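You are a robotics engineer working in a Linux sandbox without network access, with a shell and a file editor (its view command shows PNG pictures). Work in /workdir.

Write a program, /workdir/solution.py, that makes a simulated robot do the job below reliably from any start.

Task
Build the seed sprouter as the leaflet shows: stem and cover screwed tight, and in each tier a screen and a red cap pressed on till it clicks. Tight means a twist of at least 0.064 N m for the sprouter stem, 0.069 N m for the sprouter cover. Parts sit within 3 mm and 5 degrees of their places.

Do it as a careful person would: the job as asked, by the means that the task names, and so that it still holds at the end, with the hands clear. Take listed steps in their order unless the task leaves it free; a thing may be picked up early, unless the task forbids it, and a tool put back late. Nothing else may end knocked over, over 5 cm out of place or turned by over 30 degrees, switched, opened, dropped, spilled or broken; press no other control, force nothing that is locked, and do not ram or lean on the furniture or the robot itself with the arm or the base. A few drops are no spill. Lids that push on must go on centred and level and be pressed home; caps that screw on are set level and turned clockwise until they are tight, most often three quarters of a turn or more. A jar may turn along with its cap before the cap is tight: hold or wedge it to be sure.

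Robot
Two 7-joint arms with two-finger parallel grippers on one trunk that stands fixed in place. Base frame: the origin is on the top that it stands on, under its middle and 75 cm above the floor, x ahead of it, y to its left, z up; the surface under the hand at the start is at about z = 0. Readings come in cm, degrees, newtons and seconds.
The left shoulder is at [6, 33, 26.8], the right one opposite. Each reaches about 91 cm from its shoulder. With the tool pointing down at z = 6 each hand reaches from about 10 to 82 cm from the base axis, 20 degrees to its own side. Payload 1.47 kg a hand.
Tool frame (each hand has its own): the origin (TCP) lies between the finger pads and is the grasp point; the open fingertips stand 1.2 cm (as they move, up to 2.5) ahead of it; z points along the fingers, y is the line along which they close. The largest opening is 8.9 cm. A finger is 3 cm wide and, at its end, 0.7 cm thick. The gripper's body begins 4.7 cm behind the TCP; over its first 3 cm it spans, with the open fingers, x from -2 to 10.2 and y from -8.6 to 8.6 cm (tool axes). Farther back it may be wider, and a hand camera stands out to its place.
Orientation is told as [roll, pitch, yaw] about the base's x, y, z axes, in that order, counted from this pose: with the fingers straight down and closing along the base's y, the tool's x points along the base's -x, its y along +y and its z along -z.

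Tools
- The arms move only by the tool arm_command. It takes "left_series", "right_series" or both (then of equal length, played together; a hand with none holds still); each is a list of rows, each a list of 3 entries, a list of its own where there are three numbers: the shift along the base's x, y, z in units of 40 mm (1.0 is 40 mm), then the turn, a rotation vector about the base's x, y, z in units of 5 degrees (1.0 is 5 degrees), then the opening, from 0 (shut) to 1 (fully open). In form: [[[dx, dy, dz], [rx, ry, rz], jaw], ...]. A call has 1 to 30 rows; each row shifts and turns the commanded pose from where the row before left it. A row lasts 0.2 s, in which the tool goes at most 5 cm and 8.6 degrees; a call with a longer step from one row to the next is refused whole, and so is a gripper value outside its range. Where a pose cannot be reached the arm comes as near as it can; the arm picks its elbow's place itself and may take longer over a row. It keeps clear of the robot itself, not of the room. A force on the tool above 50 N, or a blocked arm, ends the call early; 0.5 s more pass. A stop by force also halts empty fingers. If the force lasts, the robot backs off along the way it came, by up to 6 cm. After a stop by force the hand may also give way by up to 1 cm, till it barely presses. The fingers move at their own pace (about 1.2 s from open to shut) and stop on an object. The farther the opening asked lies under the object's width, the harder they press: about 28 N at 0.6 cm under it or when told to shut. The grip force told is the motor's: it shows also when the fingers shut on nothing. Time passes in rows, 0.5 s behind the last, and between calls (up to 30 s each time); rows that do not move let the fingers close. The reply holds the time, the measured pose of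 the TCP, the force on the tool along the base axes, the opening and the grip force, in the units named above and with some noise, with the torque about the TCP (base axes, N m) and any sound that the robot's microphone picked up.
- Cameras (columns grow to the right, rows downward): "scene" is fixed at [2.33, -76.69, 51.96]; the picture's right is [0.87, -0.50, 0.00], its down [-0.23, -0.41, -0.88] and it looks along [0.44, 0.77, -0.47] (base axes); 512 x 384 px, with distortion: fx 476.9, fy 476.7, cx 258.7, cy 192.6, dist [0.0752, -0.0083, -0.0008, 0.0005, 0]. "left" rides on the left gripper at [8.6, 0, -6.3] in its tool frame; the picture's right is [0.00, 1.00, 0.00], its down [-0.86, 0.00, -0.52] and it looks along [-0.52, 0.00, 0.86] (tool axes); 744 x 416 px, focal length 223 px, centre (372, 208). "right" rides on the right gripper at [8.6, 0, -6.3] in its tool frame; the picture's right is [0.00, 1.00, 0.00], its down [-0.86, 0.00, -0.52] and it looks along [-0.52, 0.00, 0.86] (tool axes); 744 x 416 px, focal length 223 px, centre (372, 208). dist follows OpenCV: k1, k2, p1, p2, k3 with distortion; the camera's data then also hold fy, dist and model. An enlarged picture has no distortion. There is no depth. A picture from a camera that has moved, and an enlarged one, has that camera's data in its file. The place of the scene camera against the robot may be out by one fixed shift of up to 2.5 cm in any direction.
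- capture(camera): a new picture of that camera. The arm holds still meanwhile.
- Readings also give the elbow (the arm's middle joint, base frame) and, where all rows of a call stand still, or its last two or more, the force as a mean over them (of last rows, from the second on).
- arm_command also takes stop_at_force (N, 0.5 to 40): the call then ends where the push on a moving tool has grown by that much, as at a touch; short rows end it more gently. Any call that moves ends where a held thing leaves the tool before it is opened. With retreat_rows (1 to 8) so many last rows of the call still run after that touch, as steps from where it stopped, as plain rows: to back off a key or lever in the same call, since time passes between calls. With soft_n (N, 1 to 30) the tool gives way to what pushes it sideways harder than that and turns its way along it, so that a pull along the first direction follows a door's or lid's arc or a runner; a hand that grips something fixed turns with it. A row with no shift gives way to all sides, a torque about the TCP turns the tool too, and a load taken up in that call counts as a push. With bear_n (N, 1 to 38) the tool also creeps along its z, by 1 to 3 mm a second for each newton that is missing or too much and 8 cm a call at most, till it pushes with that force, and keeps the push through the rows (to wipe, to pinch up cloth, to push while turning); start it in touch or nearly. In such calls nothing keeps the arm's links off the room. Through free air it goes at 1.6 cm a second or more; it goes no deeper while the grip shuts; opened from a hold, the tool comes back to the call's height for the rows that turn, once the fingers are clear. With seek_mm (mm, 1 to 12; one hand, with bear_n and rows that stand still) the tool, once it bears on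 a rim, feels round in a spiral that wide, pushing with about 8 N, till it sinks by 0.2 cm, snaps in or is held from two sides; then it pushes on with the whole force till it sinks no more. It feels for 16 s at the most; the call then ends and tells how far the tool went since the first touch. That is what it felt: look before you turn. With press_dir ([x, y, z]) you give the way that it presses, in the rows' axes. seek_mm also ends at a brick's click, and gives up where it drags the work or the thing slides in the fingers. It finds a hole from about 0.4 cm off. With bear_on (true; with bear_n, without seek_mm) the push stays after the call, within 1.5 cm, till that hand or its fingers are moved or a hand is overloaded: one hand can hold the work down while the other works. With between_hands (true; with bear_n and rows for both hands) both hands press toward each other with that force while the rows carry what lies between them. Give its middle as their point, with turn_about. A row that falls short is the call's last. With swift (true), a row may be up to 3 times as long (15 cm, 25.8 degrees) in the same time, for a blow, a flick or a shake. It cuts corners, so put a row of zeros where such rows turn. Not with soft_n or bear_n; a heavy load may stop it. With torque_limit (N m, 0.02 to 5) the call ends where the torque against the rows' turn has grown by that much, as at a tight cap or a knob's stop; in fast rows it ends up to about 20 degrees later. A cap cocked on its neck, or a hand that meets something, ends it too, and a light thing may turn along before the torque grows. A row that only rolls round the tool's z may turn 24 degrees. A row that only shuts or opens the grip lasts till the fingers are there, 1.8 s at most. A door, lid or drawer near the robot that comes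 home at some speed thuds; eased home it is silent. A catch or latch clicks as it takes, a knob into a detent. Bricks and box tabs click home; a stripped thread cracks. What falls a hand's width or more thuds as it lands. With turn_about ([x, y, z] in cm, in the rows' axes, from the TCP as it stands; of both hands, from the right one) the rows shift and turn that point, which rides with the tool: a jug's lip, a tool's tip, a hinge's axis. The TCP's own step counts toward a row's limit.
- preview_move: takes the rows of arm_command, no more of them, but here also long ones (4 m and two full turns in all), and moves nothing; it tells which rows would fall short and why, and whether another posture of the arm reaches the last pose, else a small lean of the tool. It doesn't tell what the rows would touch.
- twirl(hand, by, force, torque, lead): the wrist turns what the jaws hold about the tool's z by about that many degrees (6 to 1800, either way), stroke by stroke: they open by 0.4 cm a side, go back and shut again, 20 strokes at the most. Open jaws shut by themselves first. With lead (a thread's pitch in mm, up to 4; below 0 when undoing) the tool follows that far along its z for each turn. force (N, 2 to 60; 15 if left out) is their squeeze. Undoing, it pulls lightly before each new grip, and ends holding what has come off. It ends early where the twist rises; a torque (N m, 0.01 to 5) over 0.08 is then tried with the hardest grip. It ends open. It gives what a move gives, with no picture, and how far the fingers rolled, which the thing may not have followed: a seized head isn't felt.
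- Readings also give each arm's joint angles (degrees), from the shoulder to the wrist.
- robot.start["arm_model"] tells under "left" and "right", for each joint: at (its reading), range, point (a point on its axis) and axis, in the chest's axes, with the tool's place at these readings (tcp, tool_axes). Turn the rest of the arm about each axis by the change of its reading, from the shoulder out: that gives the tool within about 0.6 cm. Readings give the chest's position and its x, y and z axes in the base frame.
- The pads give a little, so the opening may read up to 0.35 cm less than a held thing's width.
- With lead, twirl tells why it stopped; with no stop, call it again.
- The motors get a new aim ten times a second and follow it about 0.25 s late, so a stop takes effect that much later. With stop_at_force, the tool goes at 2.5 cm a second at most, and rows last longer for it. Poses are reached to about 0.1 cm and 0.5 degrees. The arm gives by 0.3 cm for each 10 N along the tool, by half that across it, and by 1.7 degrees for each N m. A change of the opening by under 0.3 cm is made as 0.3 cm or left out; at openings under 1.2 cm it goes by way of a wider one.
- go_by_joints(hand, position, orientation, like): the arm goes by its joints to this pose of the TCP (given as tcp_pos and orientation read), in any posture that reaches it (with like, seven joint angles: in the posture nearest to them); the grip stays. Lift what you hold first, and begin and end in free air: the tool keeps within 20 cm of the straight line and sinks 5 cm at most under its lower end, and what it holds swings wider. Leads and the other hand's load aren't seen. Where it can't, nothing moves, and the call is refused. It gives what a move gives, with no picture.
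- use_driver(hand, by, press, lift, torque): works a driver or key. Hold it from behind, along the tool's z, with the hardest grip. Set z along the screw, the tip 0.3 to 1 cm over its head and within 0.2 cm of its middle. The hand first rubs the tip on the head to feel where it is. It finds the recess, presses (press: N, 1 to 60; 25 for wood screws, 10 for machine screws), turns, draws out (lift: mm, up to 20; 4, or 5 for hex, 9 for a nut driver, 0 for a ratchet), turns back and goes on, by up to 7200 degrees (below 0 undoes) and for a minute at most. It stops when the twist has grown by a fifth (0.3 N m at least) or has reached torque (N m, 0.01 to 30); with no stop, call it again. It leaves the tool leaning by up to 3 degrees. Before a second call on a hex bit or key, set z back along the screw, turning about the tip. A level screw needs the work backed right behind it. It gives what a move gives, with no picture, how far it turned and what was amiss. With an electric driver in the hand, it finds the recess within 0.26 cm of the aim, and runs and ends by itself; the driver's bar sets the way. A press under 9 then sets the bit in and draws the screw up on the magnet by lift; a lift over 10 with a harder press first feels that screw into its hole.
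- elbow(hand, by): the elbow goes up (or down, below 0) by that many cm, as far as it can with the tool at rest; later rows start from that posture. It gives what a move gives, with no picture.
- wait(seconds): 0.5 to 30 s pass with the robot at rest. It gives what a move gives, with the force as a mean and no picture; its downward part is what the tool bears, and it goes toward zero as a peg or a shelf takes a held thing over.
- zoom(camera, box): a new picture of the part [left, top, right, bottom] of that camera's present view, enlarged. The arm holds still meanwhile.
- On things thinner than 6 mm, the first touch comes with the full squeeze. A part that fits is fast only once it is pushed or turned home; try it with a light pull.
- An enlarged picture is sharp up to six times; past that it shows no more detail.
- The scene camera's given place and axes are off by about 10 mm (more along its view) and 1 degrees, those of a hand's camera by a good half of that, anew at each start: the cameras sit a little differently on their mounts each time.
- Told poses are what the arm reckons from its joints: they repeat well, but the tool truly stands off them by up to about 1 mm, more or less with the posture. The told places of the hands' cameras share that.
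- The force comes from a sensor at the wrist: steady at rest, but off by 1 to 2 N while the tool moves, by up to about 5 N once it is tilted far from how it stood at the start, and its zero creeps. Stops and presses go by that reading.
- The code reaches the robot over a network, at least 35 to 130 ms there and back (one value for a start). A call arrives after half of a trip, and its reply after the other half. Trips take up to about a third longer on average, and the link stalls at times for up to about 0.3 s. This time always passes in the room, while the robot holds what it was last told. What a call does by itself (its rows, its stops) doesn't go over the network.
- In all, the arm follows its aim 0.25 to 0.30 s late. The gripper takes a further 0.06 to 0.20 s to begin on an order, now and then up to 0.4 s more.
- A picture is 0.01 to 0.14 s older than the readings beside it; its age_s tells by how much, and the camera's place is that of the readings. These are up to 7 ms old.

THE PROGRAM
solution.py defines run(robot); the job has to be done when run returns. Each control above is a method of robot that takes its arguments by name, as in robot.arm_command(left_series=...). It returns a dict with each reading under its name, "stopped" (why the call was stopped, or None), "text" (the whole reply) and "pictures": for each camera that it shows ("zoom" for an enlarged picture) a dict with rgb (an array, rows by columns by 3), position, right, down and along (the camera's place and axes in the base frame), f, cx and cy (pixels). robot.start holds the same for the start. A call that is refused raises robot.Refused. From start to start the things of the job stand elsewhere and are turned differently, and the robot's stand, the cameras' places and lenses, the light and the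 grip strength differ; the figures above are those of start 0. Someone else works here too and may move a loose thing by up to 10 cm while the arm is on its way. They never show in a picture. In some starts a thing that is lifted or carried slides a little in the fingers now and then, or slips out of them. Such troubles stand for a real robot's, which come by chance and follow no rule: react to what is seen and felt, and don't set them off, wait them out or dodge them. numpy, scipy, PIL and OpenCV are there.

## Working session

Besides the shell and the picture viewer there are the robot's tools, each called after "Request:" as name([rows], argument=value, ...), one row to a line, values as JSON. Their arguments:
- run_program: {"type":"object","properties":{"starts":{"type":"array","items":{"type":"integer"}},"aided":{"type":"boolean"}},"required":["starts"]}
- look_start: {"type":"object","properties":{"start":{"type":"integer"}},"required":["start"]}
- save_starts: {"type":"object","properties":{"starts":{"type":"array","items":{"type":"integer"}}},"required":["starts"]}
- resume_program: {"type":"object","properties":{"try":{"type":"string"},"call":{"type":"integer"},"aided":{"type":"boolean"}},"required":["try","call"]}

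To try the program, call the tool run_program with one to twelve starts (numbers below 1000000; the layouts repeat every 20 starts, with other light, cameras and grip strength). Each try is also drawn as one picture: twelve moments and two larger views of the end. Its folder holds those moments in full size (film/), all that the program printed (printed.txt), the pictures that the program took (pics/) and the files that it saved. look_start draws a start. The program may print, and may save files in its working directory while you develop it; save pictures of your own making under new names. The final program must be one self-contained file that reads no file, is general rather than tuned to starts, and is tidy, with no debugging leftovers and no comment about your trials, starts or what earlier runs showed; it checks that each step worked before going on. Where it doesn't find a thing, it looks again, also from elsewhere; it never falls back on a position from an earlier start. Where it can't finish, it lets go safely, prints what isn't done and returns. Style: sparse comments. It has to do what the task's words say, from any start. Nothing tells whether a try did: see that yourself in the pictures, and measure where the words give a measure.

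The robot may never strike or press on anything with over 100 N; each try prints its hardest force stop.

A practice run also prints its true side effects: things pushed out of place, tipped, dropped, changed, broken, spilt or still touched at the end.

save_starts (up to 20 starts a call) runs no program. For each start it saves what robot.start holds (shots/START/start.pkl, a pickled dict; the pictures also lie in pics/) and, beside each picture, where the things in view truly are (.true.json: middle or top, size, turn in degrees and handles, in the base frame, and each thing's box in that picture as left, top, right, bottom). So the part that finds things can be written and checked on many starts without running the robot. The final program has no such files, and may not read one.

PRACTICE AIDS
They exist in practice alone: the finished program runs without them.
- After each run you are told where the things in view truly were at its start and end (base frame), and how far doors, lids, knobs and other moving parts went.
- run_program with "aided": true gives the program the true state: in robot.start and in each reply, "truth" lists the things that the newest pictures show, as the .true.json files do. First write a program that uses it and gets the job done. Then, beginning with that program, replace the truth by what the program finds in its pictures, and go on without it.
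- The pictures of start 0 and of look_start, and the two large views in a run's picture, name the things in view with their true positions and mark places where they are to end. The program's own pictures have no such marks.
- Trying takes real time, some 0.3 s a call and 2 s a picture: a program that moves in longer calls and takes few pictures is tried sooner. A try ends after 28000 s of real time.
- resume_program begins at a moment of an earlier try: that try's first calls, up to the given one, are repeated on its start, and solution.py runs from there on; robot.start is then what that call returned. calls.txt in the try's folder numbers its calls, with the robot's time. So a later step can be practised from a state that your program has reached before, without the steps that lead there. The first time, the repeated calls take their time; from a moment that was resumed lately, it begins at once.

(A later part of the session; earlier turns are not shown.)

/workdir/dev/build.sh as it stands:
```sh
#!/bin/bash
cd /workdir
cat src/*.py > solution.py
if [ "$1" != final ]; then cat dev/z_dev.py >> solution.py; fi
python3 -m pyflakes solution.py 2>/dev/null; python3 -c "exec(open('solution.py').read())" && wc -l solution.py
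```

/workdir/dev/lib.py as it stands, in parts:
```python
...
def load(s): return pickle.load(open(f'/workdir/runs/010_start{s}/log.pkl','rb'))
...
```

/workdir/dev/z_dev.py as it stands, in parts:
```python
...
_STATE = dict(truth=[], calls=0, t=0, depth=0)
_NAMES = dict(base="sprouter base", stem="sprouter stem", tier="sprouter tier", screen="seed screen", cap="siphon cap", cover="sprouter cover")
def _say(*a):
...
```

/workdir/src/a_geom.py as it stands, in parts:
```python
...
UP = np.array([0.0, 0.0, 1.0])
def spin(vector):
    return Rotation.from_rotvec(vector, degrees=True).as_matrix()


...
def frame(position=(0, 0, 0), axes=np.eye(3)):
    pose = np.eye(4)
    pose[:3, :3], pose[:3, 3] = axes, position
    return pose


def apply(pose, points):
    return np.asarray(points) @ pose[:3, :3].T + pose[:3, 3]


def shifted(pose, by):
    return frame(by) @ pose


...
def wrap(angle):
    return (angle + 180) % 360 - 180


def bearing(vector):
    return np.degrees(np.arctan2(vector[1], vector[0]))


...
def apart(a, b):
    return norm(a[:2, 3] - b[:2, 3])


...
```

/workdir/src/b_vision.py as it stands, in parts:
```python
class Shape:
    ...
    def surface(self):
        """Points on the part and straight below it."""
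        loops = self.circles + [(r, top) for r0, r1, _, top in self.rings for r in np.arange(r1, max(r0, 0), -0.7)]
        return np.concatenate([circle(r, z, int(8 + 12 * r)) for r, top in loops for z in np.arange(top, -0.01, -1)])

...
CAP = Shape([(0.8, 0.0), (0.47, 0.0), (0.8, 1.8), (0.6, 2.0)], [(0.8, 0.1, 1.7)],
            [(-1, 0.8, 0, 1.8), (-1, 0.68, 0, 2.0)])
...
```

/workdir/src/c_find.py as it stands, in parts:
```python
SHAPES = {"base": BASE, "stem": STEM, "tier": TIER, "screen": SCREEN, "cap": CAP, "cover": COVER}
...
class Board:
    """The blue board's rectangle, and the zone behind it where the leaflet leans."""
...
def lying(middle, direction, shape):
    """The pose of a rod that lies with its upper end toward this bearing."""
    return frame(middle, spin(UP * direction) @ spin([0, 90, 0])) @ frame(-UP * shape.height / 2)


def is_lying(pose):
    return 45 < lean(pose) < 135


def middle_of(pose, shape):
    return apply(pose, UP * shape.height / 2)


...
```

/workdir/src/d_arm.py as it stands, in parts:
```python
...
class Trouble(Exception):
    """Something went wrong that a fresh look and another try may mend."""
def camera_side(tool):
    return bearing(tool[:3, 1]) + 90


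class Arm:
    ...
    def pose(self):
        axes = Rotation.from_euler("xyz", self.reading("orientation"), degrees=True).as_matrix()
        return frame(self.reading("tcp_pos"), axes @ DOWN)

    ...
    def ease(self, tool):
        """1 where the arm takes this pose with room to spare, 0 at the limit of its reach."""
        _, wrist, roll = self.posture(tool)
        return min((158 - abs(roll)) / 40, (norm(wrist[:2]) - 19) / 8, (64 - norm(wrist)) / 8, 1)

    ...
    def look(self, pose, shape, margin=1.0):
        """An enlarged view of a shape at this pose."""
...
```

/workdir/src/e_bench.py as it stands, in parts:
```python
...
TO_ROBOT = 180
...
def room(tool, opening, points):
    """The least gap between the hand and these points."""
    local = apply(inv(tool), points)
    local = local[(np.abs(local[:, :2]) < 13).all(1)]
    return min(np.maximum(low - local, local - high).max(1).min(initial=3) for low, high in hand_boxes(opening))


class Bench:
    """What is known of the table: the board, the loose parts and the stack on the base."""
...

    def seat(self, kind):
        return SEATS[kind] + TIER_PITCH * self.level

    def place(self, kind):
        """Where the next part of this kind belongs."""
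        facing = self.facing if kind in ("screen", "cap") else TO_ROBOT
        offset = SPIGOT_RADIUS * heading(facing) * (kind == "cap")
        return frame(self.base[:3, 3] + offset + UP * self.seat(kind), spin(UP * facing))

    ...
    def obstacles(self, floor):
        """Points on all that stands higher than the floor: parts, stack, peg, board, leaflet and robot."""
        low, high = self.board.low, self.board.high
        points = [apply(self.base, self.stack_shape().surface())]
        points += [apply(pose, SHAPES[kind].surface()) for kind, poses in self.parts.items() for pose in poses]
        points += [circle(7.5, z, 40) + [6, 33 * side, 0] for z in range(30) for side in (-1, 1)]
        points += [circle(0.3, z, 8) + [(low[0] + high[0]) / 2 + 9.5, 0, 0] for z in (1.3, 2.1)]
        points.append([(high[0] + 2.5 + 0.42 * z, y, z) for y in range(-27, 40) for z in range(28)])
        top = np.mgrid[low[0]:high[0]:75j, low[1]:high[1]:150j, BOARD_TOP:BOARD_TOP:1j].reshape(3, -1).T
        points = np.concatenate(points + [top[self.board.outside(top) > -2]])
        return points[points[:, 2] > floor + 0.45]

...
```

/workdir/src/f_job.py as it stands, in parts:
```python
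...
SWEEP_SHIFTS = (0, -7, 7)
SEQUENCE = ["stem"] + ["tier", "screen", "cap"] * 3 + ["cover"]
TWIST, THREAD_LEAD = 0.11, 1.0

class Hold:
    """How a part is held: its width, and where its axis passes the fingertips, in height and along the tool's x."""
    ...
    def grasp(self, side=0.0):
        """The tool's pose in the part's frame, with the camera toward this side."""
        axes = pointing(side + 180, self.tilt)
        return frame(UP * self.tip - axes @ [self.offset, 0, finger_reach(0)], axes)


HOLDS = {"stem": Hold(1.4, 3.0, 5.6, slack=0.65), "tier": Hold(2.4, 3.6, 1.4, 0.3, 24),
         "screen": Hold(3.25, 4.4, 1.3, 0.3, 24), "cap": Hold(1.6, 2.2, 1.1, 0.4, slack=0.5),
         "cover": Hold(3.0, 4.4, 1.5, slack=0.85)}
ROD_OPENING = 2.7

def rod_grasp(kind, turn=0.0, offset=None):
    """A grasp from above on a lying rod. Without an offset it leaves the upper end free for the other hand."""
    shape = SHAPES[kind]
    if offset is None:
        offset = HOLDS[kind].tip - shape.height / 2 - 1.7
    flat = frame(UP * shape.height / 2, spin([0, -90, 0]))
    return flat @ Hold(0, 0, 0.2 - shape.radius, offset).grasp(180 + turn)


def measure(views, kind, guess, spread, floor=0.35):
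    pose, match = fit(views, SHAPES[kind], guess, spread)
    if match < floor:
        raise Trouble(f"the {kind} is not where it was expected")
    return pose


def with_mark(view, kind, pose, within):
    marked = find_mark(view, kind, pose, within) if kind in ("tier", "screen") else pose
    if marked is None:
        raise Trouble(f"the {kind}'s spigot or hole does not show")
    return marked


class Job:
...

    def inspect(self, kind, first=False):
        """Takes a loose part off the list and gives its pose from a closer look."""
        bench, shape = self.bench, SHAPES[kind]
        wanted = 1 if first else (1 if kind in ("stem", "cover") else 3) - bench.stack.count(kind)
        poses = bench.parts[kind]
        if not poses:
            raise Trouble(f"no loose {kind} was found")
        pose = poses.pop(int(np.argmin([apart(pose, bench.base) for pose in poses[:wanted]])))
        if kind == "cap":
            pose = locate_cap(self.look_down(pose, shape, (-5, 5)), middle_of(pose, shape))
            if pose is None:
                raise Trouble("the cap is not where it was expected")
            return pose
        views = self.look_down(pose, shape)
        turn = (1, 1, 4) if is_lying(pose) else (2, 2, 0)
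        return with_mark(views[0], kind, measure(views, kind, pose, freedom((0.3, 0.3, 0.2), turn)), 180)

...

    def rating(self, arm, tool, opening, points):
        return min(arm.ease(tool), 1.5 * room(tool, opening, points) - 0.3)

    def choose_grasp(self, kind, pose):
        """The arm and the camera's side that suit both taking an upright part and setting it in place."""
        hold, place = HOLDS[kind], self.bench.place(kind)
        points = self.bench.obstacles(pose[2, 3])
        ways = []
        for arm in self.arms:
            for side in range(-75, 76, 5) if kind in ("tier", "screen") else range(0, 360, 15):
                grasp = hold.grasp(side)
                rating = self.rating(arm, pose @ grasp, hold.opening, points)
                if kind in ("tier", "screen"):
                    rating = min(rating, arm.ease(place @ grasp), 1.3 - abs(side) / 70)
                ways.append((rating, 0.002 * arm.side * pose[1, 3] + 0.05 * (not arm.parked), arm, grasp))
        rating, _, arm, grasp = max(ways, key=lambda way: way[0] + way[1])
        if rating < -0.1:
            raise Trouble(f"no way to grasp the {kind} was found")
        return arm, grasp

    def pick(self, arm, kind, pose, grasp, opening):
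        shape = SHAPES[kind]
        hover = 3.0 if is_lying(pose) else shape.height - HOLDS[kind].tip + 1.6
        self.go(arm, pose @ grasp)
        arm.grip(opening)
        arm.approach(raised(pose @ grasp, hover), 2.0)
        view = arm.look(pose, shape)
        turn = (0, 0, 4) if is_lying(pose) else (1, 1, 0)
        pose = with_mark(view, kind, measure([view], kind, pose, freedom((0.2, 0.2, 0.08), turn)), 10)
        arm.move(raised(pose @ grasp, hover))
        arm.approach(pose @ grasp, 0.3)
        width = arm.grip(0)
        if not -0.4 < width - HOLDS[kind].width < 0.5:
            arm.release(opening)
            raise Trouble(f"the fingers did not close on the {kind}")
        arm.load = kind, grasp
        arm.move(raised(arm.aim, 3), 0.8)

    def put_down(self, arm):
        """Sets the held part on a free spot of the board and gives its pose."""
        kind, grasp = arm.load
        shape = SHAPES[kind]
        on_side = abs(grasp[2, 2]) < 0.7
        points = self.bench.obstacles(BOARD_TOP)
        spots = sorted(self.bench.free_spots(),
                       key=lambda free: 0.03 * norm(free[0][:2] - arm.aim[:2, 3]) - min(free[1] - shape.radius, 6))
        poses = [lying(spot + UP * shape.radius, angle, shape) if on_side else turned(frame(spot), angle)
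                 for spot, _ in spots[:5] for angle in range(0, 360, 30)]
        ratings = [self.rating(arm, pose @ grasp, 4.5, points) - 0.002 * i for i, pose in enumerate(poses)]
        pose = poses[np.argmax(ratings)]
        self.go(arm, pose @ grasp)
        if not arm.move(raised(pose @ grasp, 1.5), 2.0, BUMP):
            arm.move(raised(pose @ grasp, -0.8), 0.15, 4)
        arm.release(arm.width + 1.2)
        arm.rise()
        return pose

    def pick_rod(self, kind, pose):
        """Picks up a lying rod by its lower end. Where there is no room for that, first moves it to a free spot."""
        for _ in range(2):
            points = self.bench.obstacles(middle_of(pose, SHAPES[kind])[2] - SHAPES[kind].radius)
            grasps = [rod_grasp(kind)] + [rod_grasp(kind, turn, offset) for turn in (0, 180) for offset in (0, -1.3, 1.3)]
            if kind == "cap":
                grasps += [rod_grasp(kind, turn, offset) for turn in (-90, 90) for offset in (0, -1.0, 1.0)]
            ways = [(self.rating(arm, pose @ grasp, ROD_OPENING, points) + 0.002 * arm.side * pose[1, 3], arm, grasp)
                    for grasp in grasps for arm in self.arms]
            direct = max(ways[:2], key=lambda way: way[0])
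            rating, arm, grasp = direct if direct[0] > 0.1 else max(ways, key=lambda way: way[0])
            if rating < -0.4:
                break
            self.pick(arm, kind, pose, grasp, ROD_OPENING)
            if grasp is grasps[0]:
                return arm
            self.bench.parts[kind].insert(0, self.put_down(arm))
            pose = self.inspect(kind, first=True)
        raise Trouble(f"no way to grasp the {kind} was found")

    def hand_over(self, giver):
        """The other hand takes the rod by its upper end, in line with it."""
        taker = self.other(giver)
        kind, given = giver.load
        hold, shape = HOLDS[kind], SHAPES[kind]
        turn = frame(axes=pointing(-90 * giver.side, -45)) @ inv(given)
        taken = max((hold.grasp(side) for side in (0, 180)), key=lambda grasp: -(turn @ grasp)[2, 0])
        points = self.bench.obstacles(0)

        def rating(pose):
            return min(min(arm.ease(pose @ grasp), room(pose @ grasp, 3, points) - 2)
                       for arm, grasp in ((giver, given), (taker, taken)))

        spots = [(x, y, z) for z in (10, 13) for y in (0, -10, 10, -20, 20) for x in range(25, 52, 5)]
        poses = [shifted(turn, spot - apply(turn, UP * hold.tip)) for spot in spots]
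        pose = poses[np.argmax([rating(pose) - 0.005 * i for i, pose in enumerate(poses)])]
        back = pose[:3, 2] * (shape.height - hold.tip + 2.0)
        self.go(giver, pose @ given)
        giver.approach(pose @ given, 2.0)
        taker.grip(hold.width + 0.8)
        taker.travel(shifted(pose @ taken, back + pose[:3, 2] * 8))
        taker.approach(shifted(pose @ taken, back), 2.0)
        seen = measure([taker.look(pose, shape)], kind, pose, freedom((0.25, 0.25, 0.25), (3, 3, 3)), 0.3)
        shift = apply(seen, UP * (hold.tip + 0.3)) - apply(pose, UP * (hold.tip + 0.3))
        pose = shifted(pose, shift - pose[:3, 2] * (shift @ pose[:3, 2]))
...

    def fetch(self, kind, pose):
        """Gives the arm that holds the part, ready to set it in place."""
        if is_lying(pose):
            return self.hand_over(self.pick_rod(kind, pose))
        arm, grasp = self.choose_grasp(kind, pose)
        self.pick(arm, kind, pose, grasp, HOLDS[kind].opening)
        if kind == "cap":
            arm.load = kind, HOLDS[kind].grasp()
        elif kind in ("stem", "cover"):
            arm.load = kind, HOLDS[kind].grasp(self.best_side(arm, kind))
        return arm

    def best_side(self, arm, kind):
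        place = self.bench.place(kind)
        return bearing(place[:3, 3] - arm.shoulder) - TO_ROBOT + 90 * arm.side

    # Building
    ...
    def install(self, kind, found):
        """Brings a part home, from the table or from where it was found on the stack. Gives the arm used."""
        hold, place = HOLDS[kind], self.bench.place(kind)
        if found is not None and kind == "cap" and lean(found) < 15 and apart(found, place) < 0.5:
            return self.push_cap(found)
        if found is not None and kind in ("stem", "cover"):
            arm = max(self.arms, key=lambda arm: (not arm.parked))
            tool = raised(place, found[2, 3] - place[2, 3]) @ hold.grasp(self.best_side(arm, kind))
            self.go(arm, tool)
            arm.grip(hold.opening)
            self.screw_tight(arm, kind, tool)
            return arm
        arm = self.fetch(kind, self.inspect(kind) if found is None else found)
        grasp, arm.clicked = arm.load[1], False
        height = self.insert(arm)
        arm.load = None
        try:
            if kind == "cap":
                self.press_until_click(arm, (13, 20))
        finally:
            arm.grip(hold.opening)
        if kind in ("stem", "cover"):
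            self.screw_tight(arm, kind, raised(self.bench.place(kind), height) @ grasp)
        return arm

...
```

```bash
cd /workdir; cat > dev/plan.py <<'E'
import glob,pickle,time,json,sys
exec(''.join(open(f).read() for f in sorted(glob.glob('/workdir/src/*.py'))))
np.set_printoptions(precision=1,suppress=True)
N={"sprouter base":'base',"sprouter stem":'stem',"sprouter tier":'tier',"seed screen":'screen',"siphon cap":'cap',"sprouter cover":'cover'}
class R: pass
def world(s):
    things=[]
    for f in glob.glob(f'/workdir/shots/{s}/pics/*.true.json'):
        for t in json.load(open(f))['things']:
            if not any(t['name']==u['name'] and norm(np.subtract(t['centre'],u['centre']))<1 for u in things): things.append(t)
    bx=[t for t in things if t['name']=='sprouter base'][0]['centre'][0]
    b=Board.__new__(Board); b.low=np.array([bx-10,-38.]); b.high=np.array([bx+20,38.])
    be=Bench(b,frame([bx,0,.9])); be.parts={k:[] for k in HOLDS}
    for t in things:
        k=N.get(t['name'])
        if k in HOLDS:
            c=np.array(t['centre'])
            be.parts[k].append(lying(c,t['yaw']+90,CAP) if k=='cap' else frame(c-UP*SHAPES[k].height/2,spin(UP*(t['yaw']-90))))
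    return be
for s in range(20):
    r=R(); r.start=pickle.load(open(f'/workdir/shots/{s}/start.pkl','rb')); j=Job(r); j.bench=be=world(s); out=[]; t0=time.time()
    def insp(kind,first=False):
        p=be.parts[kind]; return p.pop(0 if first else int(np.argmin([apart(q,be.base) for q in p])))
    j.inspect=insp
    def pick(arm,kind,pose,grasp,opening):
        t=pose@grasp; pts=be.obstacles(pose[2,3] if kind!='cap' else middle_of(pose,CAP)[2]-.8); arm.load=kind,grasp; arm.aim=t
        o=f"{kind[:2]}{arm.name[0].upper()} e{arm.ease(t):.1f} r{room(t,opening,pts):.1f}"
        if kind in('tier','screen'): o+=f" p{arm.ease(be.place(kind)@grasp):.1f} s{wrap(camera_side(grasp)):.0f}"
        out.append(o)
    j.pick=pick; j.go=lambda *a:None
    for a in j.arms:
        a.move=lambda *a,**k:False; a.rise=lambda:None; a.grip=lambda o:1.6
    pd=j.put_down
    def put(arm):
        p=pd(arm); out.append(f"PUT{p[:2,3]}"); return p
    j.put_down=put
    for kind in SEQUENCE:
        try:
            if be.parts[kind]:
                p=insp(kind)
                if kind=='cap': j.pick_rod(kind,p)
                else: j.fetch(kind,p)
            else: out.append('none')
        except Trouble as t: out.append('!!'+str(t))
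        be.stack.append(kind)
    print(s,f'{time.time()-t0:.0f}s',' | '.join(out))
E
python3 dev/plan.py
```

```text
0 2s stL e1.0 r3.0 | tiL e0.7 r2.4 p1.0 s40 | scR e1.0 r3.0 p1.0 s-25 | caR e1.0 r0.8 | PUT[ 31.5 -13.7] | caR e1.0 r3.0 | tiL e0.5 r3.0 p1.0 s60 | scR e0.6 r3.0 p1.0 s-50 | caR e1.0 r3.0 | tiL e1.0 r3.0 p1.0 s25 | scR e0.6 r2.7 p0.6 s-10 | caL e0.0 r0.5 | PUT[ 30.5 -21.5] | caR e1.0 r3.0 | coL e1.0 r2.9
1 1s stL e1.0 r2.6 | tiL e1.0 r3.0 p1.0 s25 | scR e1.0 r3.0 p1.0 s-25 | caR e1.0 r1.3 | tiL e0.7 r3.0 p1.0 s45 | scR e1.0 r3.0 p1.0 s-25 | caL e0.8 r0.7 | PUT[ 31. -17.] | caR e0.9 r3.0 | !!no way to grasp the tier was found | scR e0.6 r3.0 p1.0 s-50 | !!no way to grasp the cap was found | coL e1.0 r2.9
2 1s stL e1.0 r3.0 | tiR e1.0 r3.0 p1.0 s-25 | scR e0.9 r3.0 p1.0 s-30 | caL e1.0 r0.1 | PUT[30.1 12.3] | caL e1.0 r1.6 | tiL e0.6 r2.2 p1.0 s55 | scL e1.0 r3.0 p1.0 s25 | caR e1.0 r2.7 | tiL e1.0 r3.0 p1.0 s25 | scR e0.6 r3.0 p1.0 s-50 | caL e-0.1 r0.6 | PUT[ 31.9 -21.9] | caR e1.0 r3.0 | coR e1.0 r3.0
3 1s stL e1.0 r2.6 | tiL e1.0 r2.3 p1.0 s25 | scR e1.0 r3.0 p1.0 s-25 | caR e1.0 r1.8 | PUT[ 39.  -12.8] | caL e0.8 r1.4 | tiL e0.7 r3.0 p0.7 s15 | scR e0.5 r3.0 p1.0 s-50 | caL e1.0 r1.3 | none | scR e0.9 r3.0 p1.0 s-25 | caR e1.0 r3.0 | coL e1.0 r2.9
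4 1s stL e1.0 r3.0 | tiL e0.8 r1.9 p1.0 s35 | scR e0.8 r2.3 p1.0 s-40 | caL e1.0 r2.5 | tiL e0.5 r2.8 p1.0 s55 | scR e0.4 r3.0 p1.0 s-65 | caR e1.0 r3.0 | tiL e0.6 r3.0 p0.5 s0 | scR e0.7 r3.0 p1.0 s-40 | caL e1.0 r0.9 | coL e1.0 r2.9
5 1s stL e1.0 r3.0 | tiL e0.7 r2.4 p1.0 s40 | scR e0.8 r2.3 p1.0 s-40 | caR e1.0 r1.5 | PUT[ 49.5 -10.5] | caR e1.0 r2.3 | tiL e1.0 r3.0 p1.0 s25 | scR e0.8 r3.0 p1.0 s-30 | caR e1.0 r3.0 | tiL e1.0 r3.0 p1.0 s25 | scR e1.0 r3.0 p1.0 s-25 | caR e1.0 r2.0 | coL e1.0 r1.2
6 1s stL e1.0 r3.0 | tiL e0.7 r2.4 p1.0 s40 | scR e0.7 r1.5 p1.0 s-40 | caR e1.0 r1.7 | tiL e0.9 r3.0 p0.9 s20 | scL e1.0 r1.1 p1.0 s25 | caR e0.8 r0.7 | PUT[ 30.1 -13.3] | caL e1.0 r2.7 | tiL e1.0 r0.8 p0.9 s20 | scR e1.0 r3.0 p1.0 s-25 | caR e1.0 r1.0 | coR e1.0 r1.3
7 1s stL e1.0 r3.0 | tiL e0.7 r2.4 p1.0 s40 | scR e0.7 r1.0 p1.0 s-50 | caL e1.0 r1.0 | PUT[46.9  9.1] | caL e1.0 r2.3 | tiL e0.4 r3.0 p0.3 s-5 | scL e0.7 r3.0 p1.0 s40 | caR e1.0 r1.3 | tiL e1.0 r3.0 p1.0 s25 | scR e0.6 r3.0 p1.0 s-50 | caR e0.9 r3.0 | coR e1.0 r3.0
8 1s stL e1.0 r3.0 | tiL e0.8 r2.4 p1.0 s40 | scL e1.0 r2.8 p1.0 s20 | caR e1.0 r0.7 | tiL e0.3 r2.9 p1.0 s75 | scL e1.0 r3.0 p1.0 s20 | caR e0.7 r3.0 | tiL e1.0 r3.0 p1.0 s20 | scR e1.0 r3.0 p1.0 s-20 | caR e1.0 r3.0 | coR e1.0 r3.0
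9 1s stL e1.0 r3.0 | tiL e1.0 r3.0 p1.0 s25 | scR e0.6 r3.0 p1.0 s-45 | caL e1.0 r0.3 | tiL e0.2 r3.0 p0.2 s-10 | scR e1.0 r3.0 p1.0 s-25 | caL e1.0 r2.3 | tiL e1.0 r0.7 p0.3 s-5 | scR e0.6 r3.0 p1.0 s-50 | caR e0.8 r0.3 | coR e1.0 r3.0
10 2s stL e1.0 r3.0 | tiL e0.9 r2.7 p1.0 s25 | scR e0.8 r2.3 p1.0 s-40 | caR e1.0 r0.9 | PUT[ 46.5 -10.5] | caR e1.0 r3.0 | tiL e0.6 r3.0 p1.0 s55 | scL e1.0 r3.0 p1.0 s25 | caR e1.0 r2.9 | PUT[ 36. -16.] | caL e0.9 r3.0 | tiL e1.0 r1.2 p1.0 s25 | scR e0.6 r3.0 p1.0 s-50 | caL e0.8 r3.0 | coL e1.0 r2.9
11 1s stL e1.0 r3.0 | tiL e0.7 r2.4 p1.0 s40 | scL e1.0 r2.5 p1.0 s25 | caR e1.0 r0.5 | tiL e1.0 r3.0 p1.0 s25 | scR e0.3 r3.0 p1.0 s-70 | caR e1.0 r1.8 | tiR e0.6 r3.0 p1.0 s-50 | scR e0.5 r2.0 p1.0 s-55 | caR e1.0 r2.8 | coL e1.0 r1.8
12 1s stL e1.0 r3.0 | tiL e1.0 r3.0 p1.0 s25 | scL e1.0 r2.6 p1.0 s25 | caL e1.0 r1.8 | PUT[ 30.  -12.8] | caL e1.0 r1.7 | tiL e0.9 r3.0 p0.9 s20 | scR e0.8 r2.3 p1.0 s-40 | caR e1.0 r3.0 | tiL e1.0 r0.7 p0.9 s20 | scR e0.6 r3.0 p1.0 s-50 | caR e0.4 r3.0 | coR e1.0 r3.0
13 2s stL e1.0 r3.0 | tiL e0.7 r2.4 p1.0 s40 | scR e0.8 r2.3 p1.0 s-40 | caR e1.0 r0.9 | PUT[ 30.1 -13.3] | caL e1.0 r3.0 | tiR e0.9 r3.0 p1.0 s-30 | scR e0.8 r3.0 p1.0 s-35 | caR e1.0 r1.2 | PUT[48.  -9.6] | caL e0.6 r1.6 | tiL e1.0 r3.0 p1.0 s25 | scR e1.0 r3.0 p1.0 s-25 | caL e0.1 r0.7 | PUT[ 31.5 -23.3] | caR e1.0 r3.0 | coL e1.0 r2.9
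14 2s stL e1.0 r3.0 | tiL e0.7 r2.4 p1.0 s40 | scR e0.8 r2.3 p1.0 s-40 | caR e1.0 r3.0 | tiL e0.1 r3.0 p0.2 s-10 | scR e0.6 r3.0 p1.0 s-55 | caR e1.0 r1.4 | PUT[ 31.5 -13.7] | caR e1.0 r2.7 | tiL e0.5 r2.7 p1.0 s50 | scR e0.8 r3.0 p0.9 s-20 | caR e1.0 r3.0 | coL e1.0 r2.9
15 1s stL e1.0 r3.0 | tiL e0.7 r3.0 p1.0 s45 | scL e1.0 r3.0 p1.0 s25 | caR e1.0 r1.0 | PUT[ 30.  -12.8] | caL e1.0 r1.7 | tiL e1.0 r3.0 p1.0 s25 | scR e0.8 r3.0 p0.9 s-20 | caR e0.8 r1.6 | tiL e0.5 r3.0 p1.0 s55 | scR e0.4 r3.0 p1.0 s-60 | caR e0.7 r0.6 | coR e1.0 r3.0
16 1s stL e1.0 r3.0 | tiL e1.0 r3.0 p1.0 s25 | scR e0.8 r2.3 p1.0 s-40 | caR e1.0 r0.8 | PUT[ 46.5 -10.5] | caR e1.0 r3.0 | tiL e0.5 r3.0 p0.5 s5 | scL e0.1 r2.1 p1.0 s75 | caL e1.0 r2.1 | !!no way to grasp the tier was found | scR e1.0 r3.0 p1.0 s-25 | caR e1.0 r3.0 | coL e1.0 r3.0
17 1s stL e1.0 r3.0 | tiR e1.0 r3.0 p1.0 s-25 | scL e1.0 r0.9 p1.0 s25 | caR e1.0 r1.2 | tiL e0.9 r3.0 p1.0 s25 | scR e1.0 r1.9 p1.0 s-25 | caR e1.0 r3.0 | tiL e1.0 r0.4 p0.4 s0 | scR e1.0 r3.0 p1.0 s-25 | caL e0.9 r1.3 | PUT[ 31. -17.] | caR e0.9 r3.0 | coR e1.0 r3.0
18 2s stL e1.0 r3.0 | tiL e0.7 r2.4 p1.0 s40 | scR e0.8 r2.3 p1.0 s-40 | caR e1.0 r1.2 | PUT[ 40.5 -13.7] | caR e1.0 r3.0 | tiL e0.3 r3.0 p1.0 s65 | scR e0.5 r3.0 p1.0 s-50 | caR e1.0 r1.5 | PUT[ 31.5 -16.9] | caR e1.0 r3.0 | tiL e1.0 r2.3 p1.0 s25 | scR e0.6 r3.0 p1.0 s-50 | caL e-0.2 r0.4 | PUT[ 31.5 -23.3] | caR e1.0 r3.0 | coL e1.0 r2.1
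19 1s stL e1.0 r3.0 | tiL e0.7 r2.4 p1.0 s40 | scR e1.0 r2.6 p1.0 s-25 | caR e1.0 r1.4 | PUT[ 42.  -12.8] | caL e0.8 r1.9 | tiR e1.0 r3.0 p1.0 s-25 | scR e0.5 r3.0 p1.0 s-50 | caR e0.8 r3.0 | tiL e0.5 r2.7 p1.0 s50 | scR e1.0 r3.0 p1.0 s-25 | caL e0.5 r0.7 | coL e1.0 r2.9
```

```bash
cd /workdir; sed '/^for s in range/,$d' dev/plan.py > /tmp/p.py; cat >> /tmp/p.py <<'E'
for s in (1,16,18,2,14):
    be=world(s); print(s,be.base[0,3],{k:[(middle_of(p,SHAPES[k])[:2].tolist(),round(bearing(p[:3,2 if k=='cap' else 0]))) for p in v] for k,v in be.parts.items() if k in('tier','cap')})
r=R(); r.start=pickle.load(open(f'/workdir/shots/1/start.pkl','rb')); j=Job(r)
for s in (1,16):
  be=world(s)
  for p in be.parts['tier']:
    print(p[:2,3],[(sd,round(j.arms[0].ease(p@HOLDS['tier'].grasp(sd)),1),round(j.arms[0].ease(be.place('tier')@HOLDS['tier'].grasp(sd)),1)) for sd in range(-30,120,15)])
E
python3 /tmp/p.py | sed 's/np.float64//g'
```

```text
1 35.0 {'tier': [([49.6, 11.3], 19), ([54.5, 26.4], 171), ([28.0, 29.9], 34)], 'cap': [([22.2, -23.7], -174), ([20.9, -2.8], -82), ([57.7, -28.8], 134)]}
16 35.0 {'tier': [([44.3, 17.9], -2), ([55.3, 34.4], -153), ([28.9, 32.5], -82)], 'cap': [([21.6, -12.1], 25), ([31.0, -24.9], -94), ([46.3, -1.4], -137)]}
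18 35.0 {'tier': [([47.5, 15.5], -180), ([52.0, 34.0], 51), ([35.5, 33.7], 165)], 'cap': [([23.6, -29.9], -161), ([26.4, -14.899999999999999], -120), ([39.8, -11.2], -62)]}
2 35.0 {'tier': [([41.5, 15.5], 131), ([47.0, 32.3], 3), ([33.0, 30.0], -180)], 'cap': [([23.2, -29.9], -106), ([23.6, 1.7], 140), ([50.8, -6.8], -63)]}
14 35.0 {'tier': [([47.5, 15.5], -180), ([47.5, 30.0], -180), ([32.0, 31.9], -39)], 'cap': [([21.4, -10.9], 167), ([21.1, -1.6], -4), ([38.7, -20.1], -153)]}
[49.6 11.3] [(-30, 1, (-0.2)), (-15, 1, (0.1)), (0, 1, (0.4)), (15, 1, (0.7)), (30, 1, 1), (45, 1, 1), (60, 1, 1), (75, (0.7), 1), (90, (0.4), 1), (105, (0.1), 1)]
[54.5 26.4] [(-30, (0.1), (-0.2)), (-15, (-0.2), (0.1)), (0, (-0.5), (0.4)), (15, (-0.3), (0.7)), (30, (0.0), 1), (45, (0.3), 1), (60, (0.7), 1), (75, (1.0), 1), (90, 1, 1), (105, 1, 1)]
[28.  29.9] [(-30, (-1.0), (-0.2)), (-15, (-0.7), (0.1)), (0, (-0.4), (0.4)), (15, (-0.0), (0.7)), (30, (0.3), 1), (45, (0.7), 1), (60, (0.8), 1), (75, (0.5), 1), (90, (0.3), 1), (105, (-0.0), 1)]
[44.3 17.9] [(-30, 1, (-0.2)), (-15, 1, (0.1)), (0, 1, (0.4)), (15, 1, (0.7)), (30, 1, 1), (45, 1, 1), (60, 1, 1), (75, 1, 1), (90, (0.9), 1), (105, (0.6), 1)]
[55.3 34.4] [(-30, (-0.5), (-0.2)), (-15, (-0.3), (0.1)), (0, (-0.0), (0.4)), (15, (0.3), (0.7)), (30, (0.6), 1), (45, (0.9), 1), (60, 1, 1), (75, 1, 1), (90, 1, 1), (105, 1, 1)]
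[28.9 32.5] [(-30, (0.6), (-0.2)), (-15, (0.9), (0.1)), (0, (0.6), (0.4)), (15, (0.2), (0.7)), (30, (-0.1), 1), (45, (-0.5), 1), (60, (-0.8), 1), (75, (-0.9), 1), (90, (-0.9), 1), (105, (-0.7), 1)]
```

```bash
cd /workdir; python3 - <<'E'
import json,glob
for s in range(20):
    T={}
    for f in glob.glob(f'/workdir/shots/{s}/pics/*.true.json'):
        for t in json.load(open(f))['things']:
            if not t['name'].startswith(('sprouter t','seed','siphon','sprouter s','sprouter c','sprouter w')): T[t['name']]=t
    print(s,[(k[-8:],t['centre'],t.get('size'),t.get('yaw')) if 'base' not in k else t['centre'][0] for k,t in sorted(T.items()) if t['centre'][2]>-2])
E
```

```text
0 [(' t-shirt', [73.6, 29.3, 3.2], None, None), 35.0, (' leaflet', [68.9, -4.2, 13.3], [42.0, 19.3, 26.5], -93.0)]
1 [(' t-shirt', [73.6, 29.3, 3.2], None, None), 35.0, (' leaflet', [67.5, -4.0, 13.3], [42.0, 19.3, 26.5], -90.0)]
2 [35.0, (' leaflet', [67.5, -4.0, 13.3], [42.0, 19.3, 26.5], -90.0)]
3 [(' t-shirt', [73.6, 29.3, 3.2], None, None), 35.0, (' leaflet', [67.5, -4.0, 13.3], [42.0, 19.3, 26.5], -90.0)]
4 [30.0, (' leaflet', [63.8, -4.0, 13.3], [42.0, 19.3, 26.5], -90.0)]
5 [(' t-shirt', [73.6, 29.3, 3.2], None, None), 35.0, (' leaflet', [67.5, -4.0, 13.3], [42.0, 19.3, 26.5], -90.0)]
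6 [35.0, (' leaflet', [69.3, -4.5, 13.3], [42.0, 19.3, 26.5], -93.0)]
7 [(' t-shirt', [73.6, 29.3, 3.2], None, None), 35.0, (' leaflet', [67.5, -4.0, 13.3], [42.0, 19.3, 26.5], -90.0)]
8 [(' t-shirt', [68.6, 29.3, 3.2], None, None), 30.0, (' leaflet', [62.5, -4.0, 13.3], [42.0, 19.3, 26.5], -90.0)]
9 [35.0, (' leaflet', [68.8, -4.1, 13.3], [42.0, 19.3, 26.5], -92.0)]
10 [(' t-shirt', [73.6, 29.3, 3.2], None, None), 35.0, (' leaflet', [68.2, -4.4, 13.3], [42.0, 19.3, 26.5], -88.0)]
11 [35.0, (' leaflet', [69.7, -4.3, 13.3], [42.0, 19.3, 26.5], -93.0)]
12 [(' t-shirt', [73.6, 29.3, 3.2], None, None), 35.0, (' leaflet', [70.7, -4.2, 13.3], [42.0, 19.3, 26.5], -93.0)]
13 [35.0, (' leaflet', [67.5, -4.0, 13.3], [42.0, 19.3, 26.5], -90.0)]
14 [35.0, (' leaflet', [67.3, -4.2, 13.3], [42.0, 19.3, 26.5], -89.0)]
15 [(' t-shirt', [73.6, 29.3, 3.2], None, None), 35.0, (' leaflet', [67.6, -4.3, 13.3], [42.0, 19.3, 26.5], -90.0)]
16 [35.0, (' leaflet', [67.5, -4.0, 13.3], [42.0, 19.3, 26.5], -90.0)]
17 [35.0, (' leaflet', [67.5, -4.0, 13.3], [42.0, 19.3, 26.5], -90.0)]
18 [(' t-shirt', [73.6, 29.3, 3.2], None, None), 35.0, (' leaflet', [67.5, -4.0, 13.3], [42.0, 19.3, 26.5], -90.0)]
19 [35.0, (' leaflet', [68.5, -4.1, 13.3], [42.0, 19.3, 26.5], -93.0)]
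```

```bash
cd /workdir; python3 - <<'E'
p='src/e_bench.py'; s=open(p).read()
s=s.replace("for y in range(-27, 40) for z in range(28)])","for y in range(-26, 40) for z in range(28 if y < 19 else 8)])")
open(p,'w').write(s)
p='src/f_job.py'; s=open(p).read()
old=s[s.index('def rod_grasp'):s.index('def measure')]
s=s.replace(old,'''def rod_grasp(kind, turn=0, offset=0.0, tilt=0):
    """A grasp from above on a lying rod, turned against its axis, with its middle at an offset along the tool's x."""
    shape = SHAPES[kind]
    tip = 0.2 - shape.radius + 1.55 * abs(np.sin(np.radians(tilt)))
    return frame(UP * shape.height / 2, spin([0, -90, 0])) @ Hold(0, 0, tip, offset, tilt).grasp(180 + turn)


def grasps(kind, pose):
    """The grasps that lead on to a part's place, and those that only serve to move it to a better spot."""
    hold = HOLDS[kind]
    if is_lying(pose):
        turns = (0, 180, 90, -90) if kind == "cap" else (0, 180)
        others = [rod_grasp(kind, turn, *how) for turn in turns for how in ((0, 0), (-1.1, 0), (1.1, 0), (0, -15), (0, 15))]
        return [rod_grasp(kind, offset=hold.tip - SHAPES[kind].height / 2 - 1.7)], others
    around = [hold.grasp(side) for side in range(0, 360, 15)]
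    return [hold.grasp(side) for side in range(-75, 76, 5)] if kind in MARKED else around, around


''')
s=s.replace('kind in ("tier", "screen")','kind in MARKED').replace('kind in ("stem", "cover")','kind in THREADED')
s=s.replace("TWIST, THREAD_LEAD","MARKED, THREADED = (\"tier\", \"screen\"), (\"stem\", \"cover\")\nTWIST, THREAD_LEAD",1)
old=s[s.index('    def choose_grasp'):s.index('    def pick(self')]
s=s.replace(old,'''    def choose_grasp(self, kind, pose):
        """The best arm and grasp for a part, and whether they lead on to its place."""
        shape, place = SHAPES[kind], self.bench.place(kind)
        points = self.bench.obstacles(apply(pose, shape.surface())[:, 2].min())

        def best(choices, onward):
            ways = []
            for arm in self.arms:
                liking = 0.002 * arm.side * pose[1, 3] + 0.05 * (not arm.parked)
                for grasp in choices:
                    rating = self.rating(arm, pose @ grasp, opening_for(kind, pose), points)
                    if onward and kind in MARKED:
                        rating = min(rating, arm.ease(place @ grasp), 1.3 - abs(wrap(camera_side(grasp))) / 70)
                    ways.append((rating + liking, arm, grasp, onward))
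            return max(ways, key=lambda way: way[0])

        direct, others = grasps(kind, pose)
        way = best(direct, True)
        if way[0] < 0.15:
            way = max(way, best(others, False), key=lambda way: way[0] + 0.1 * way[3])
        if way[0] < -0.3:
            raise Trouble(f"no way to grasp the {kind} was found")
        return way[1:]

''')
s=s.replace('''    def pick(self, arm, kind, pose, grasp, opening):
        shape = SHAPES[kind]
''','''    def pick(self, arm, kind, pose, grasp):
        shape, opening = SHAPES[kind], opening_for(kind, pose)
''')
s=s.replace('''        if not -0.4 < width - HOLDS[kind].width < 0.5:''','''        if abs(width - HOLDS[kind].width) > 0.5:''')
s=s.replace('''def measure(views''','''def opening_for(kind, pose):
    return ROD_OPENING if is_lying(pose) else HOLDS[kind].opening


def measure(views''')
old=s[s.index('    def pick_rod'):s.index('    def hand_over')]
s=s.replace(old,'')
old=s[s.index('    def fetch'):s.index('    def best_side')]
s=s.replace(old,'''    def fetch(self, kind, pose):
        """Gives the arm that holds the part, ready to set it in place."""
        for _ in range(3):
            arm, grasp, onward = self.choose_grasp(kind, pose)
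            self.pick(arm, kind, pose, grasp)
            if not onward:
                pose = self.inspect(kind, self.put_down(arm))
            elif is_lying(pose):
                return self.hand_over(arm)
            else:
                if kind not in MARKED:
                    arm.load = kind, HOLDS[kind].grasp(self.best_side(arm, kind))
                return arm
        raise Trouble(f"the {kind} could not be brought to a good spot")

''')
s=s.replace('''        place = self.bench.place(kind)
        return bearing(place[:3, 3] - arm.shoulder) - TO_ROBOT + 90 * arm.side
''','''        """Where the camera goes, in the part's frame, when a round part is set in place."""
        return 0 if kind == "cap" else bearing(self.bench.base[:3, 3] - arm.shoulder) - TO_ROBOT + 90 * arm.side
''')
old=s[s.index('    def inspect'):s.index('        if kind == "cap":\n            pose = locate_cap')]
s=s.replace(old,'''    def inspect(self, kind, pose):
        """The pose of a loose part from a closer look."""
        shape = SHAPES[kind]
''')
s=s.replace("self.inspect(kind) if found is None else found","self.inspect(kind, self.bench.take(kind)) if found is None else found")
open(p,'w').write(s)
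p='src/e_bench.py'; s=open(p).read()
s=s.replace('''    def seat(self''','''    def take(self, kind):
        """Takes the loose part of this kind that lies nearest to the base off the list."""
        poses = self.parts[kind]
        if not poses:
            raise Trouble(f"no loose {kind} was found")
        wanted = SEQUENCE.count(kind) - self.stack.count(kind)
        return poses.pop(int(np.argmin([apart(pose, self.base) for pose in poses[:wanted]])))

    def seat(self''')
s='SEQUENCE = ["stem"] + ["tier", "screen", "cap"] * 3 + ["cover"]\n'+s
open(p,'w').write(s)
p='src/f_job.py'; s=open(p).read()
s=s.replace('SEQUENCE = ["stem"] + ["tier", "screen", "cap"] * 3 + ["cover"]\n','')
open(p,'w').write(s)
p='dev/plan.py'; s=open(p).read()
s=s.replace('''    def insp(kind,first=False):
        p=be.parts[kind]; return p.pop(0 if first else int(np.argmin([apart(q,be.base) for q in p])))
    j.inspect=insp
    def pick(arm,kind,pose,grasp,opening):
''','''    j.inspect=lambda k,p:p; j.hand_over=lambda a:a
    def pick(arm,kind,pose,grasp):
        opening=opening_for(kind,pose)
''').replace('''                p=insp(kind)
                if kind=='cap': j.pick_rod(kind,p)
                else: j.fetch(kind,p)''','''                j.fetch(kind,be.take(kind))''')
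open(p,'w').write(s)
E
python3 dev/plan.py | grep -E '!!|e-|e0\.[012]|r0\.[0-3]|r-' ; dev/build.sh
```

```text
0 2s stL e1.0 r3.0 | tiL e0.7 r2.4 p1.0 s40 | scR e1.0 r3.0 p1.0 s-25 | caR e1.0 r0.6 | PUT[ 31.5 -13.7] | caR e1.0 r3.0 | tiL e0.5 r3.0 p1.0 s60 | scR e0.6 r3.0 p1.0 s-50 | caR e1.0 r3.0 | tiL e1.0 r3.0 p1.0 s25 | scR e0.6 r2.7 p0.6 s-10 | caR e0.6 r0.6 | PUT[ 30.  -28.8] | caR e1.0 r3.0 | PUT[ 30.  -28.8] | caR e1.0 r3.0 | PUT[ 30.  -28.8] | !!the cap could not be brought to a good spot | coL e1.0 r2.9
1 2s stL e1.0 r2.6 | tiL e1.0 r3.0 p1.0 s25 | scR e1.0 r3.0 p1.0 s-25 | caR e1.0 r1.3 | tiL e0.7 r3.0 p1.0 s45 | scR e1.0 r3.0 p1.0 s-25 | caR e0.8 r0.8 | PUT[ 31.5 -23.3] | caR e1.0 r3.0 | tiL e1.0 r1.0 p1.0 s135 | PUT[46.  28.8] | tiL e0.5 r3.0 p0.4 s0 | scR e0.6 r3.0 p1.0 s-50 | caR e0.6 r0.2 | PUT[ 48.  -28.8] | caR e1.0 r1.3 | PUT[ 48.  -28.8] | caR e1.0 r1.3 | PUT[ 48.  -28.8] | !!the cap could not be brought to a good spot | coL e1.0 r2.9
2 1s stL e1.0 r3.0 | tiR e1.0 r3.0 p1.0 s-25 | scR e0.9 r3.0 p1.0 s-30 | !!no way to grasp the cap was found | tiL e0.6 r2.2 p1.0 s55 | scL e1.0 r3.0 p1.0 s25 | caR e1.0 r2.7 | tiL e1.0 r3.0 p1.0 s25 | scR e0.6 r3.0 p1.0 s-50 | caL e-0.1 r0.7 | PUT[ 31.9 -21.9] | caR e1.0 r3.0 | coR e1.0 r3.0
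9 1s stL e1.0 r3.0 | tiL e1.0 r3.0 p1.0 s25 | scR e0.6 r3.0 p1.0 s-45 | caL e1.0 r0.3 | tiL e0.2 r3.0 p0.2 s-10 | scR e1.0 r3.0 p1.0 s-25 | caL e1.0 r2.3 | tiL e1.0 r0.6 p0.4 s0 | scR e0.6 r3.0 p1.0 s-50 | caR e0.8 r0.3 | coR e1.0 r3.0
14 1s stL e1.0 r3.0 | tiL e0.7 r2.4 p1.0 s40 | scR e0.8 r2.3 p1.0 s-40 | caR e1.0 r3.0 | tiL e0.1 r3.0 p0.2 s-10 | scR e0.6 r3.0 p1.0 s-55 | caR e1.0 r1.2 | PUT[ 31.  -13.8] | caL e1.0 r3.0 | tiL e0.5 r2.7 p1.0 s50 | scR e0.8 r3.0 p0.9 s-20 | caR e1.0 r3.0 | coL e1.0 r2.9
18 2s stL e1.0 r3.0 | tiL e0.7 r2.4 p1.0 s40 | scR e0.8 r2.3 p1.0 s-40 | caR e1.0 r1.2 | PUT[ 40.5 -13.7] | caR e1.0 r3.0 | tiL e0.3 r3.0 p1.0 s65 | scR e0.5 r3.0 p1.0 s-50 | caR e1.0 r1.5 | PUT[ 31.5 -16.9] | caR e1.0 r3.0 | tiL e1.0 r2.3 p1.0 s25 | scR e0.6 r3.0 p1.0 s-50 | caR e-0.3 r0.3 | PUT[ 31.  -23.4] | caR e0.9 r3.0 | coL e1.0 r2.1
1409 solution.py
```

```bash
cd /workdir; python3 - <<'E'
p='src/f_job.py'; s=open(p).read()
old=s[s.index('def rod_grasp'):s.index('def opening_for')]
s=s.replace(old,'''def rod_grasp(kind, turn=0, offset=0.0, aside=0.0, tilt=0):
    """A grasp from above on a lying rod, turned against its axis, with its middle off the tool's axis."""
    shape, slope = SHAPES[kind], np.sin(np.radians(tilt))
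    hold = Hold(0, 0, 0.2 - shape.radius + 1.55 * abs(slope) + offset * slope, offset, tilt)
    return frame(UP * shape.height / 2, spin([0, -90, 0])) @ hold.grasp(180 + turn) @ frame([0, aside, 0])


def grasps(kind, pose):
    """The grasps that lead on to a part's place, and those that only serve to move it to a better spot."""
    hold = HOLDS[kind]
    if is_lying(pose):
        others = [rod_grasp(kind, turn, offset, aside, tilt)
                  for turn in ((0, 180, 90, -90) if kind == "cap" else (0, 180))
                  for tilt in (0, -15, 15) for aside in (0, -0.3, 0.3) for offset in (0, -1.1, 1.1, -1.6, 1.6)
                  if offset * tilt <= 0 and (turn % 180 == 0 or aside == 0 and abs(offset) < 1.5)]
        return [rod_grasp(kind, offset=hold.tip - SHAPES[kind].height / 2 - 1.7)], others
    around = [hold.grasp(side) for side in range(0, 360, 15)]
    return [hold.grasp(side) for side in range(-75, 76, 5)] if kind in MARKED else around, around


''')
old=s[s.index('    def rating(self'):s.index('    def pick(self')]
s=s.replace(old,'''    def best_grasp(self, kind, pose, points, onward):
        """Rating, arm and grasp of the best way to take a part. A rating of 0 leaves little to spare."""
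        place, ways = self.bench.place(kind), []
        for grasp in grasps(kind, pose)[not onward]:
            gap = clearance(pose @ grasp, opening_for(kind, pose), points)
            for arm in self.arms:
                rating = min(gap, arm.ease(pose @ grasp))
                if onward and kind in MARKED:
                    rating = min(rating, arm.ease(place @ grasp), 1.3 - abs(wrap(camera_side(grasp))) / 70)
                ways.append((rating + 0.002 * arm.side * pose[1, 3] + 0.05 * (not arm.parked), arm, grasp))
        return max(ways, key=lambda way: way[0])

    def choose_grasp(self, kind, pose):
        """The arm and grasp for a part, and whether they lead on to its place."""
        points = self.bench.obstacles(apply(pose, SHAPES[kind].surface())[:, 2].min())
        ways = [self.best_grasp(kind, pose, points, True) + (True,)]
        if ways[0][0] < 0.15:
            ways.append(self.best_grasp(kind, pose, points, False) + (False,))
        rating, arm, grasp, onward = max(ways, key=lambda way: way[0] + 0.1 * way[3])
        if rating < -0.35:
            raise Trouble(f"no way to grasp the {kind} was found")
        return arm, grasp, onward

''')
s=s.replace('''        ratings = [self.rating(arm, pose @ grasp, 4.5, points) - 0.002 * i for i, pose in enumerate(poses)]
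        pose = poses[np.argmax(ratings)]
''','''        pose = first_good(poses, lambda pose: min(arm.ease(pose @ grasp), clearance(pose @ grasp, 4.5, points),
                                                  self.best_grasp(kind, pose, points, True)[0]))
''')
s=s.replace('''        poses = [shifted(turn, spot - apply(turn, UP * hold.tip)) for spot in spots]
        pose = poses[np.argmax([rating(pose) - 0.005 * i for i, pose in enumerate(poses)])]
''','''        pose = first_good([shifted(turn, spot - apply(turn, UP * hold.tip)) for spot in spots], rating)
''')
s=s.replace('''def measure(views''','''def clearance(tool, opening, points):
    return 1.5 * room(tool, opening, points) - 0.3


def first_good(choices, rate):
    """The first choice that rates well, or else the best."""
    ratings = []
    for choice in choices:
        ratings.append(rate(choice))
        if ratings[-1] > 0.7:
            break
    return choices[np.argmax(ratings)]


def measure(views''')
s=s.replace("        if abs(width - HOLDS[kind].width) > 0.5:","        if not -0.4 < width - HOLDS[kind].width < 0.6:")
s=s.replace("for spot, _ in spots[:5] for angle","for spot, _ in spots[:8] for angle")
open(p,'w').write(s)
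E
python3 dev/plan.py | grep -E '!!|e-|e0\.[012]|r0\.[0-3]|r-' ; dev/build.sh
```

```text
1 1s stL e1.0 r2.6 | tiL e1.0 r3.0 p1.0 s25 | scR e1.0 r3.0 p1.0 s-25 | caR e1.0 r1.3 | tiL e0.7 r3.0 p1.0 s45 | scR e1.0 r3.0 p1.0 s-25 | caR e0.8 r0.9 | PUT[ 31.  -23.4] | caR e0.9 r3.0 | tiL e1.0 r1.0 p1.0 s135 | PUT[46.  28.8] | tiL e0.9 r3.0 p1.0 s35 | scR e0.6 r3.0 p1.0 s-50 | caR e0.6 r0.2 | PUT[ 49.9 -29.3] | caR e1.0 r3.0 | coL e1.0 r2.9
9 0s stL e1.0 r3.0 | tiL e1.0 r3.0 p1.0 s25 | scR e0.6 r3.0 p1.0 s-45 | caL e1.0 r0.3 | tiL e0.2 r3.0 p0.2 s-10 | scR e1.0 r3.0 p1.0 s-25 | caL e1.0 r2.3 | tiL e1.0 r0.6 p0.4 s0 | scR e0.6 r3.0 p1.0 s-50 | caR e0.8 r0.3 | coR e1.0 r3.0
14 1s stL e1.0 r3.0 | tiL e0.7 r2.4 p1.0 s40 | scR e0.8 r2.3 p1.0 s-40 | caR e1.0 r3.0 | tiL e0.1 r3.0 p0.2 s-10 | scR e0.6 r3.0 p1.0 s-55 | caR e1.0 r1.4 | PUT[ 31.  -13.8] | caL e1.0 r3.0 | tiL e0.5 r2.7 p1.0 s50 | scR e0.8 r3.0 p0.9 s-20 | caR e1.0 r3.0 | coL e1.0 r2.9
1420 solution.py
```

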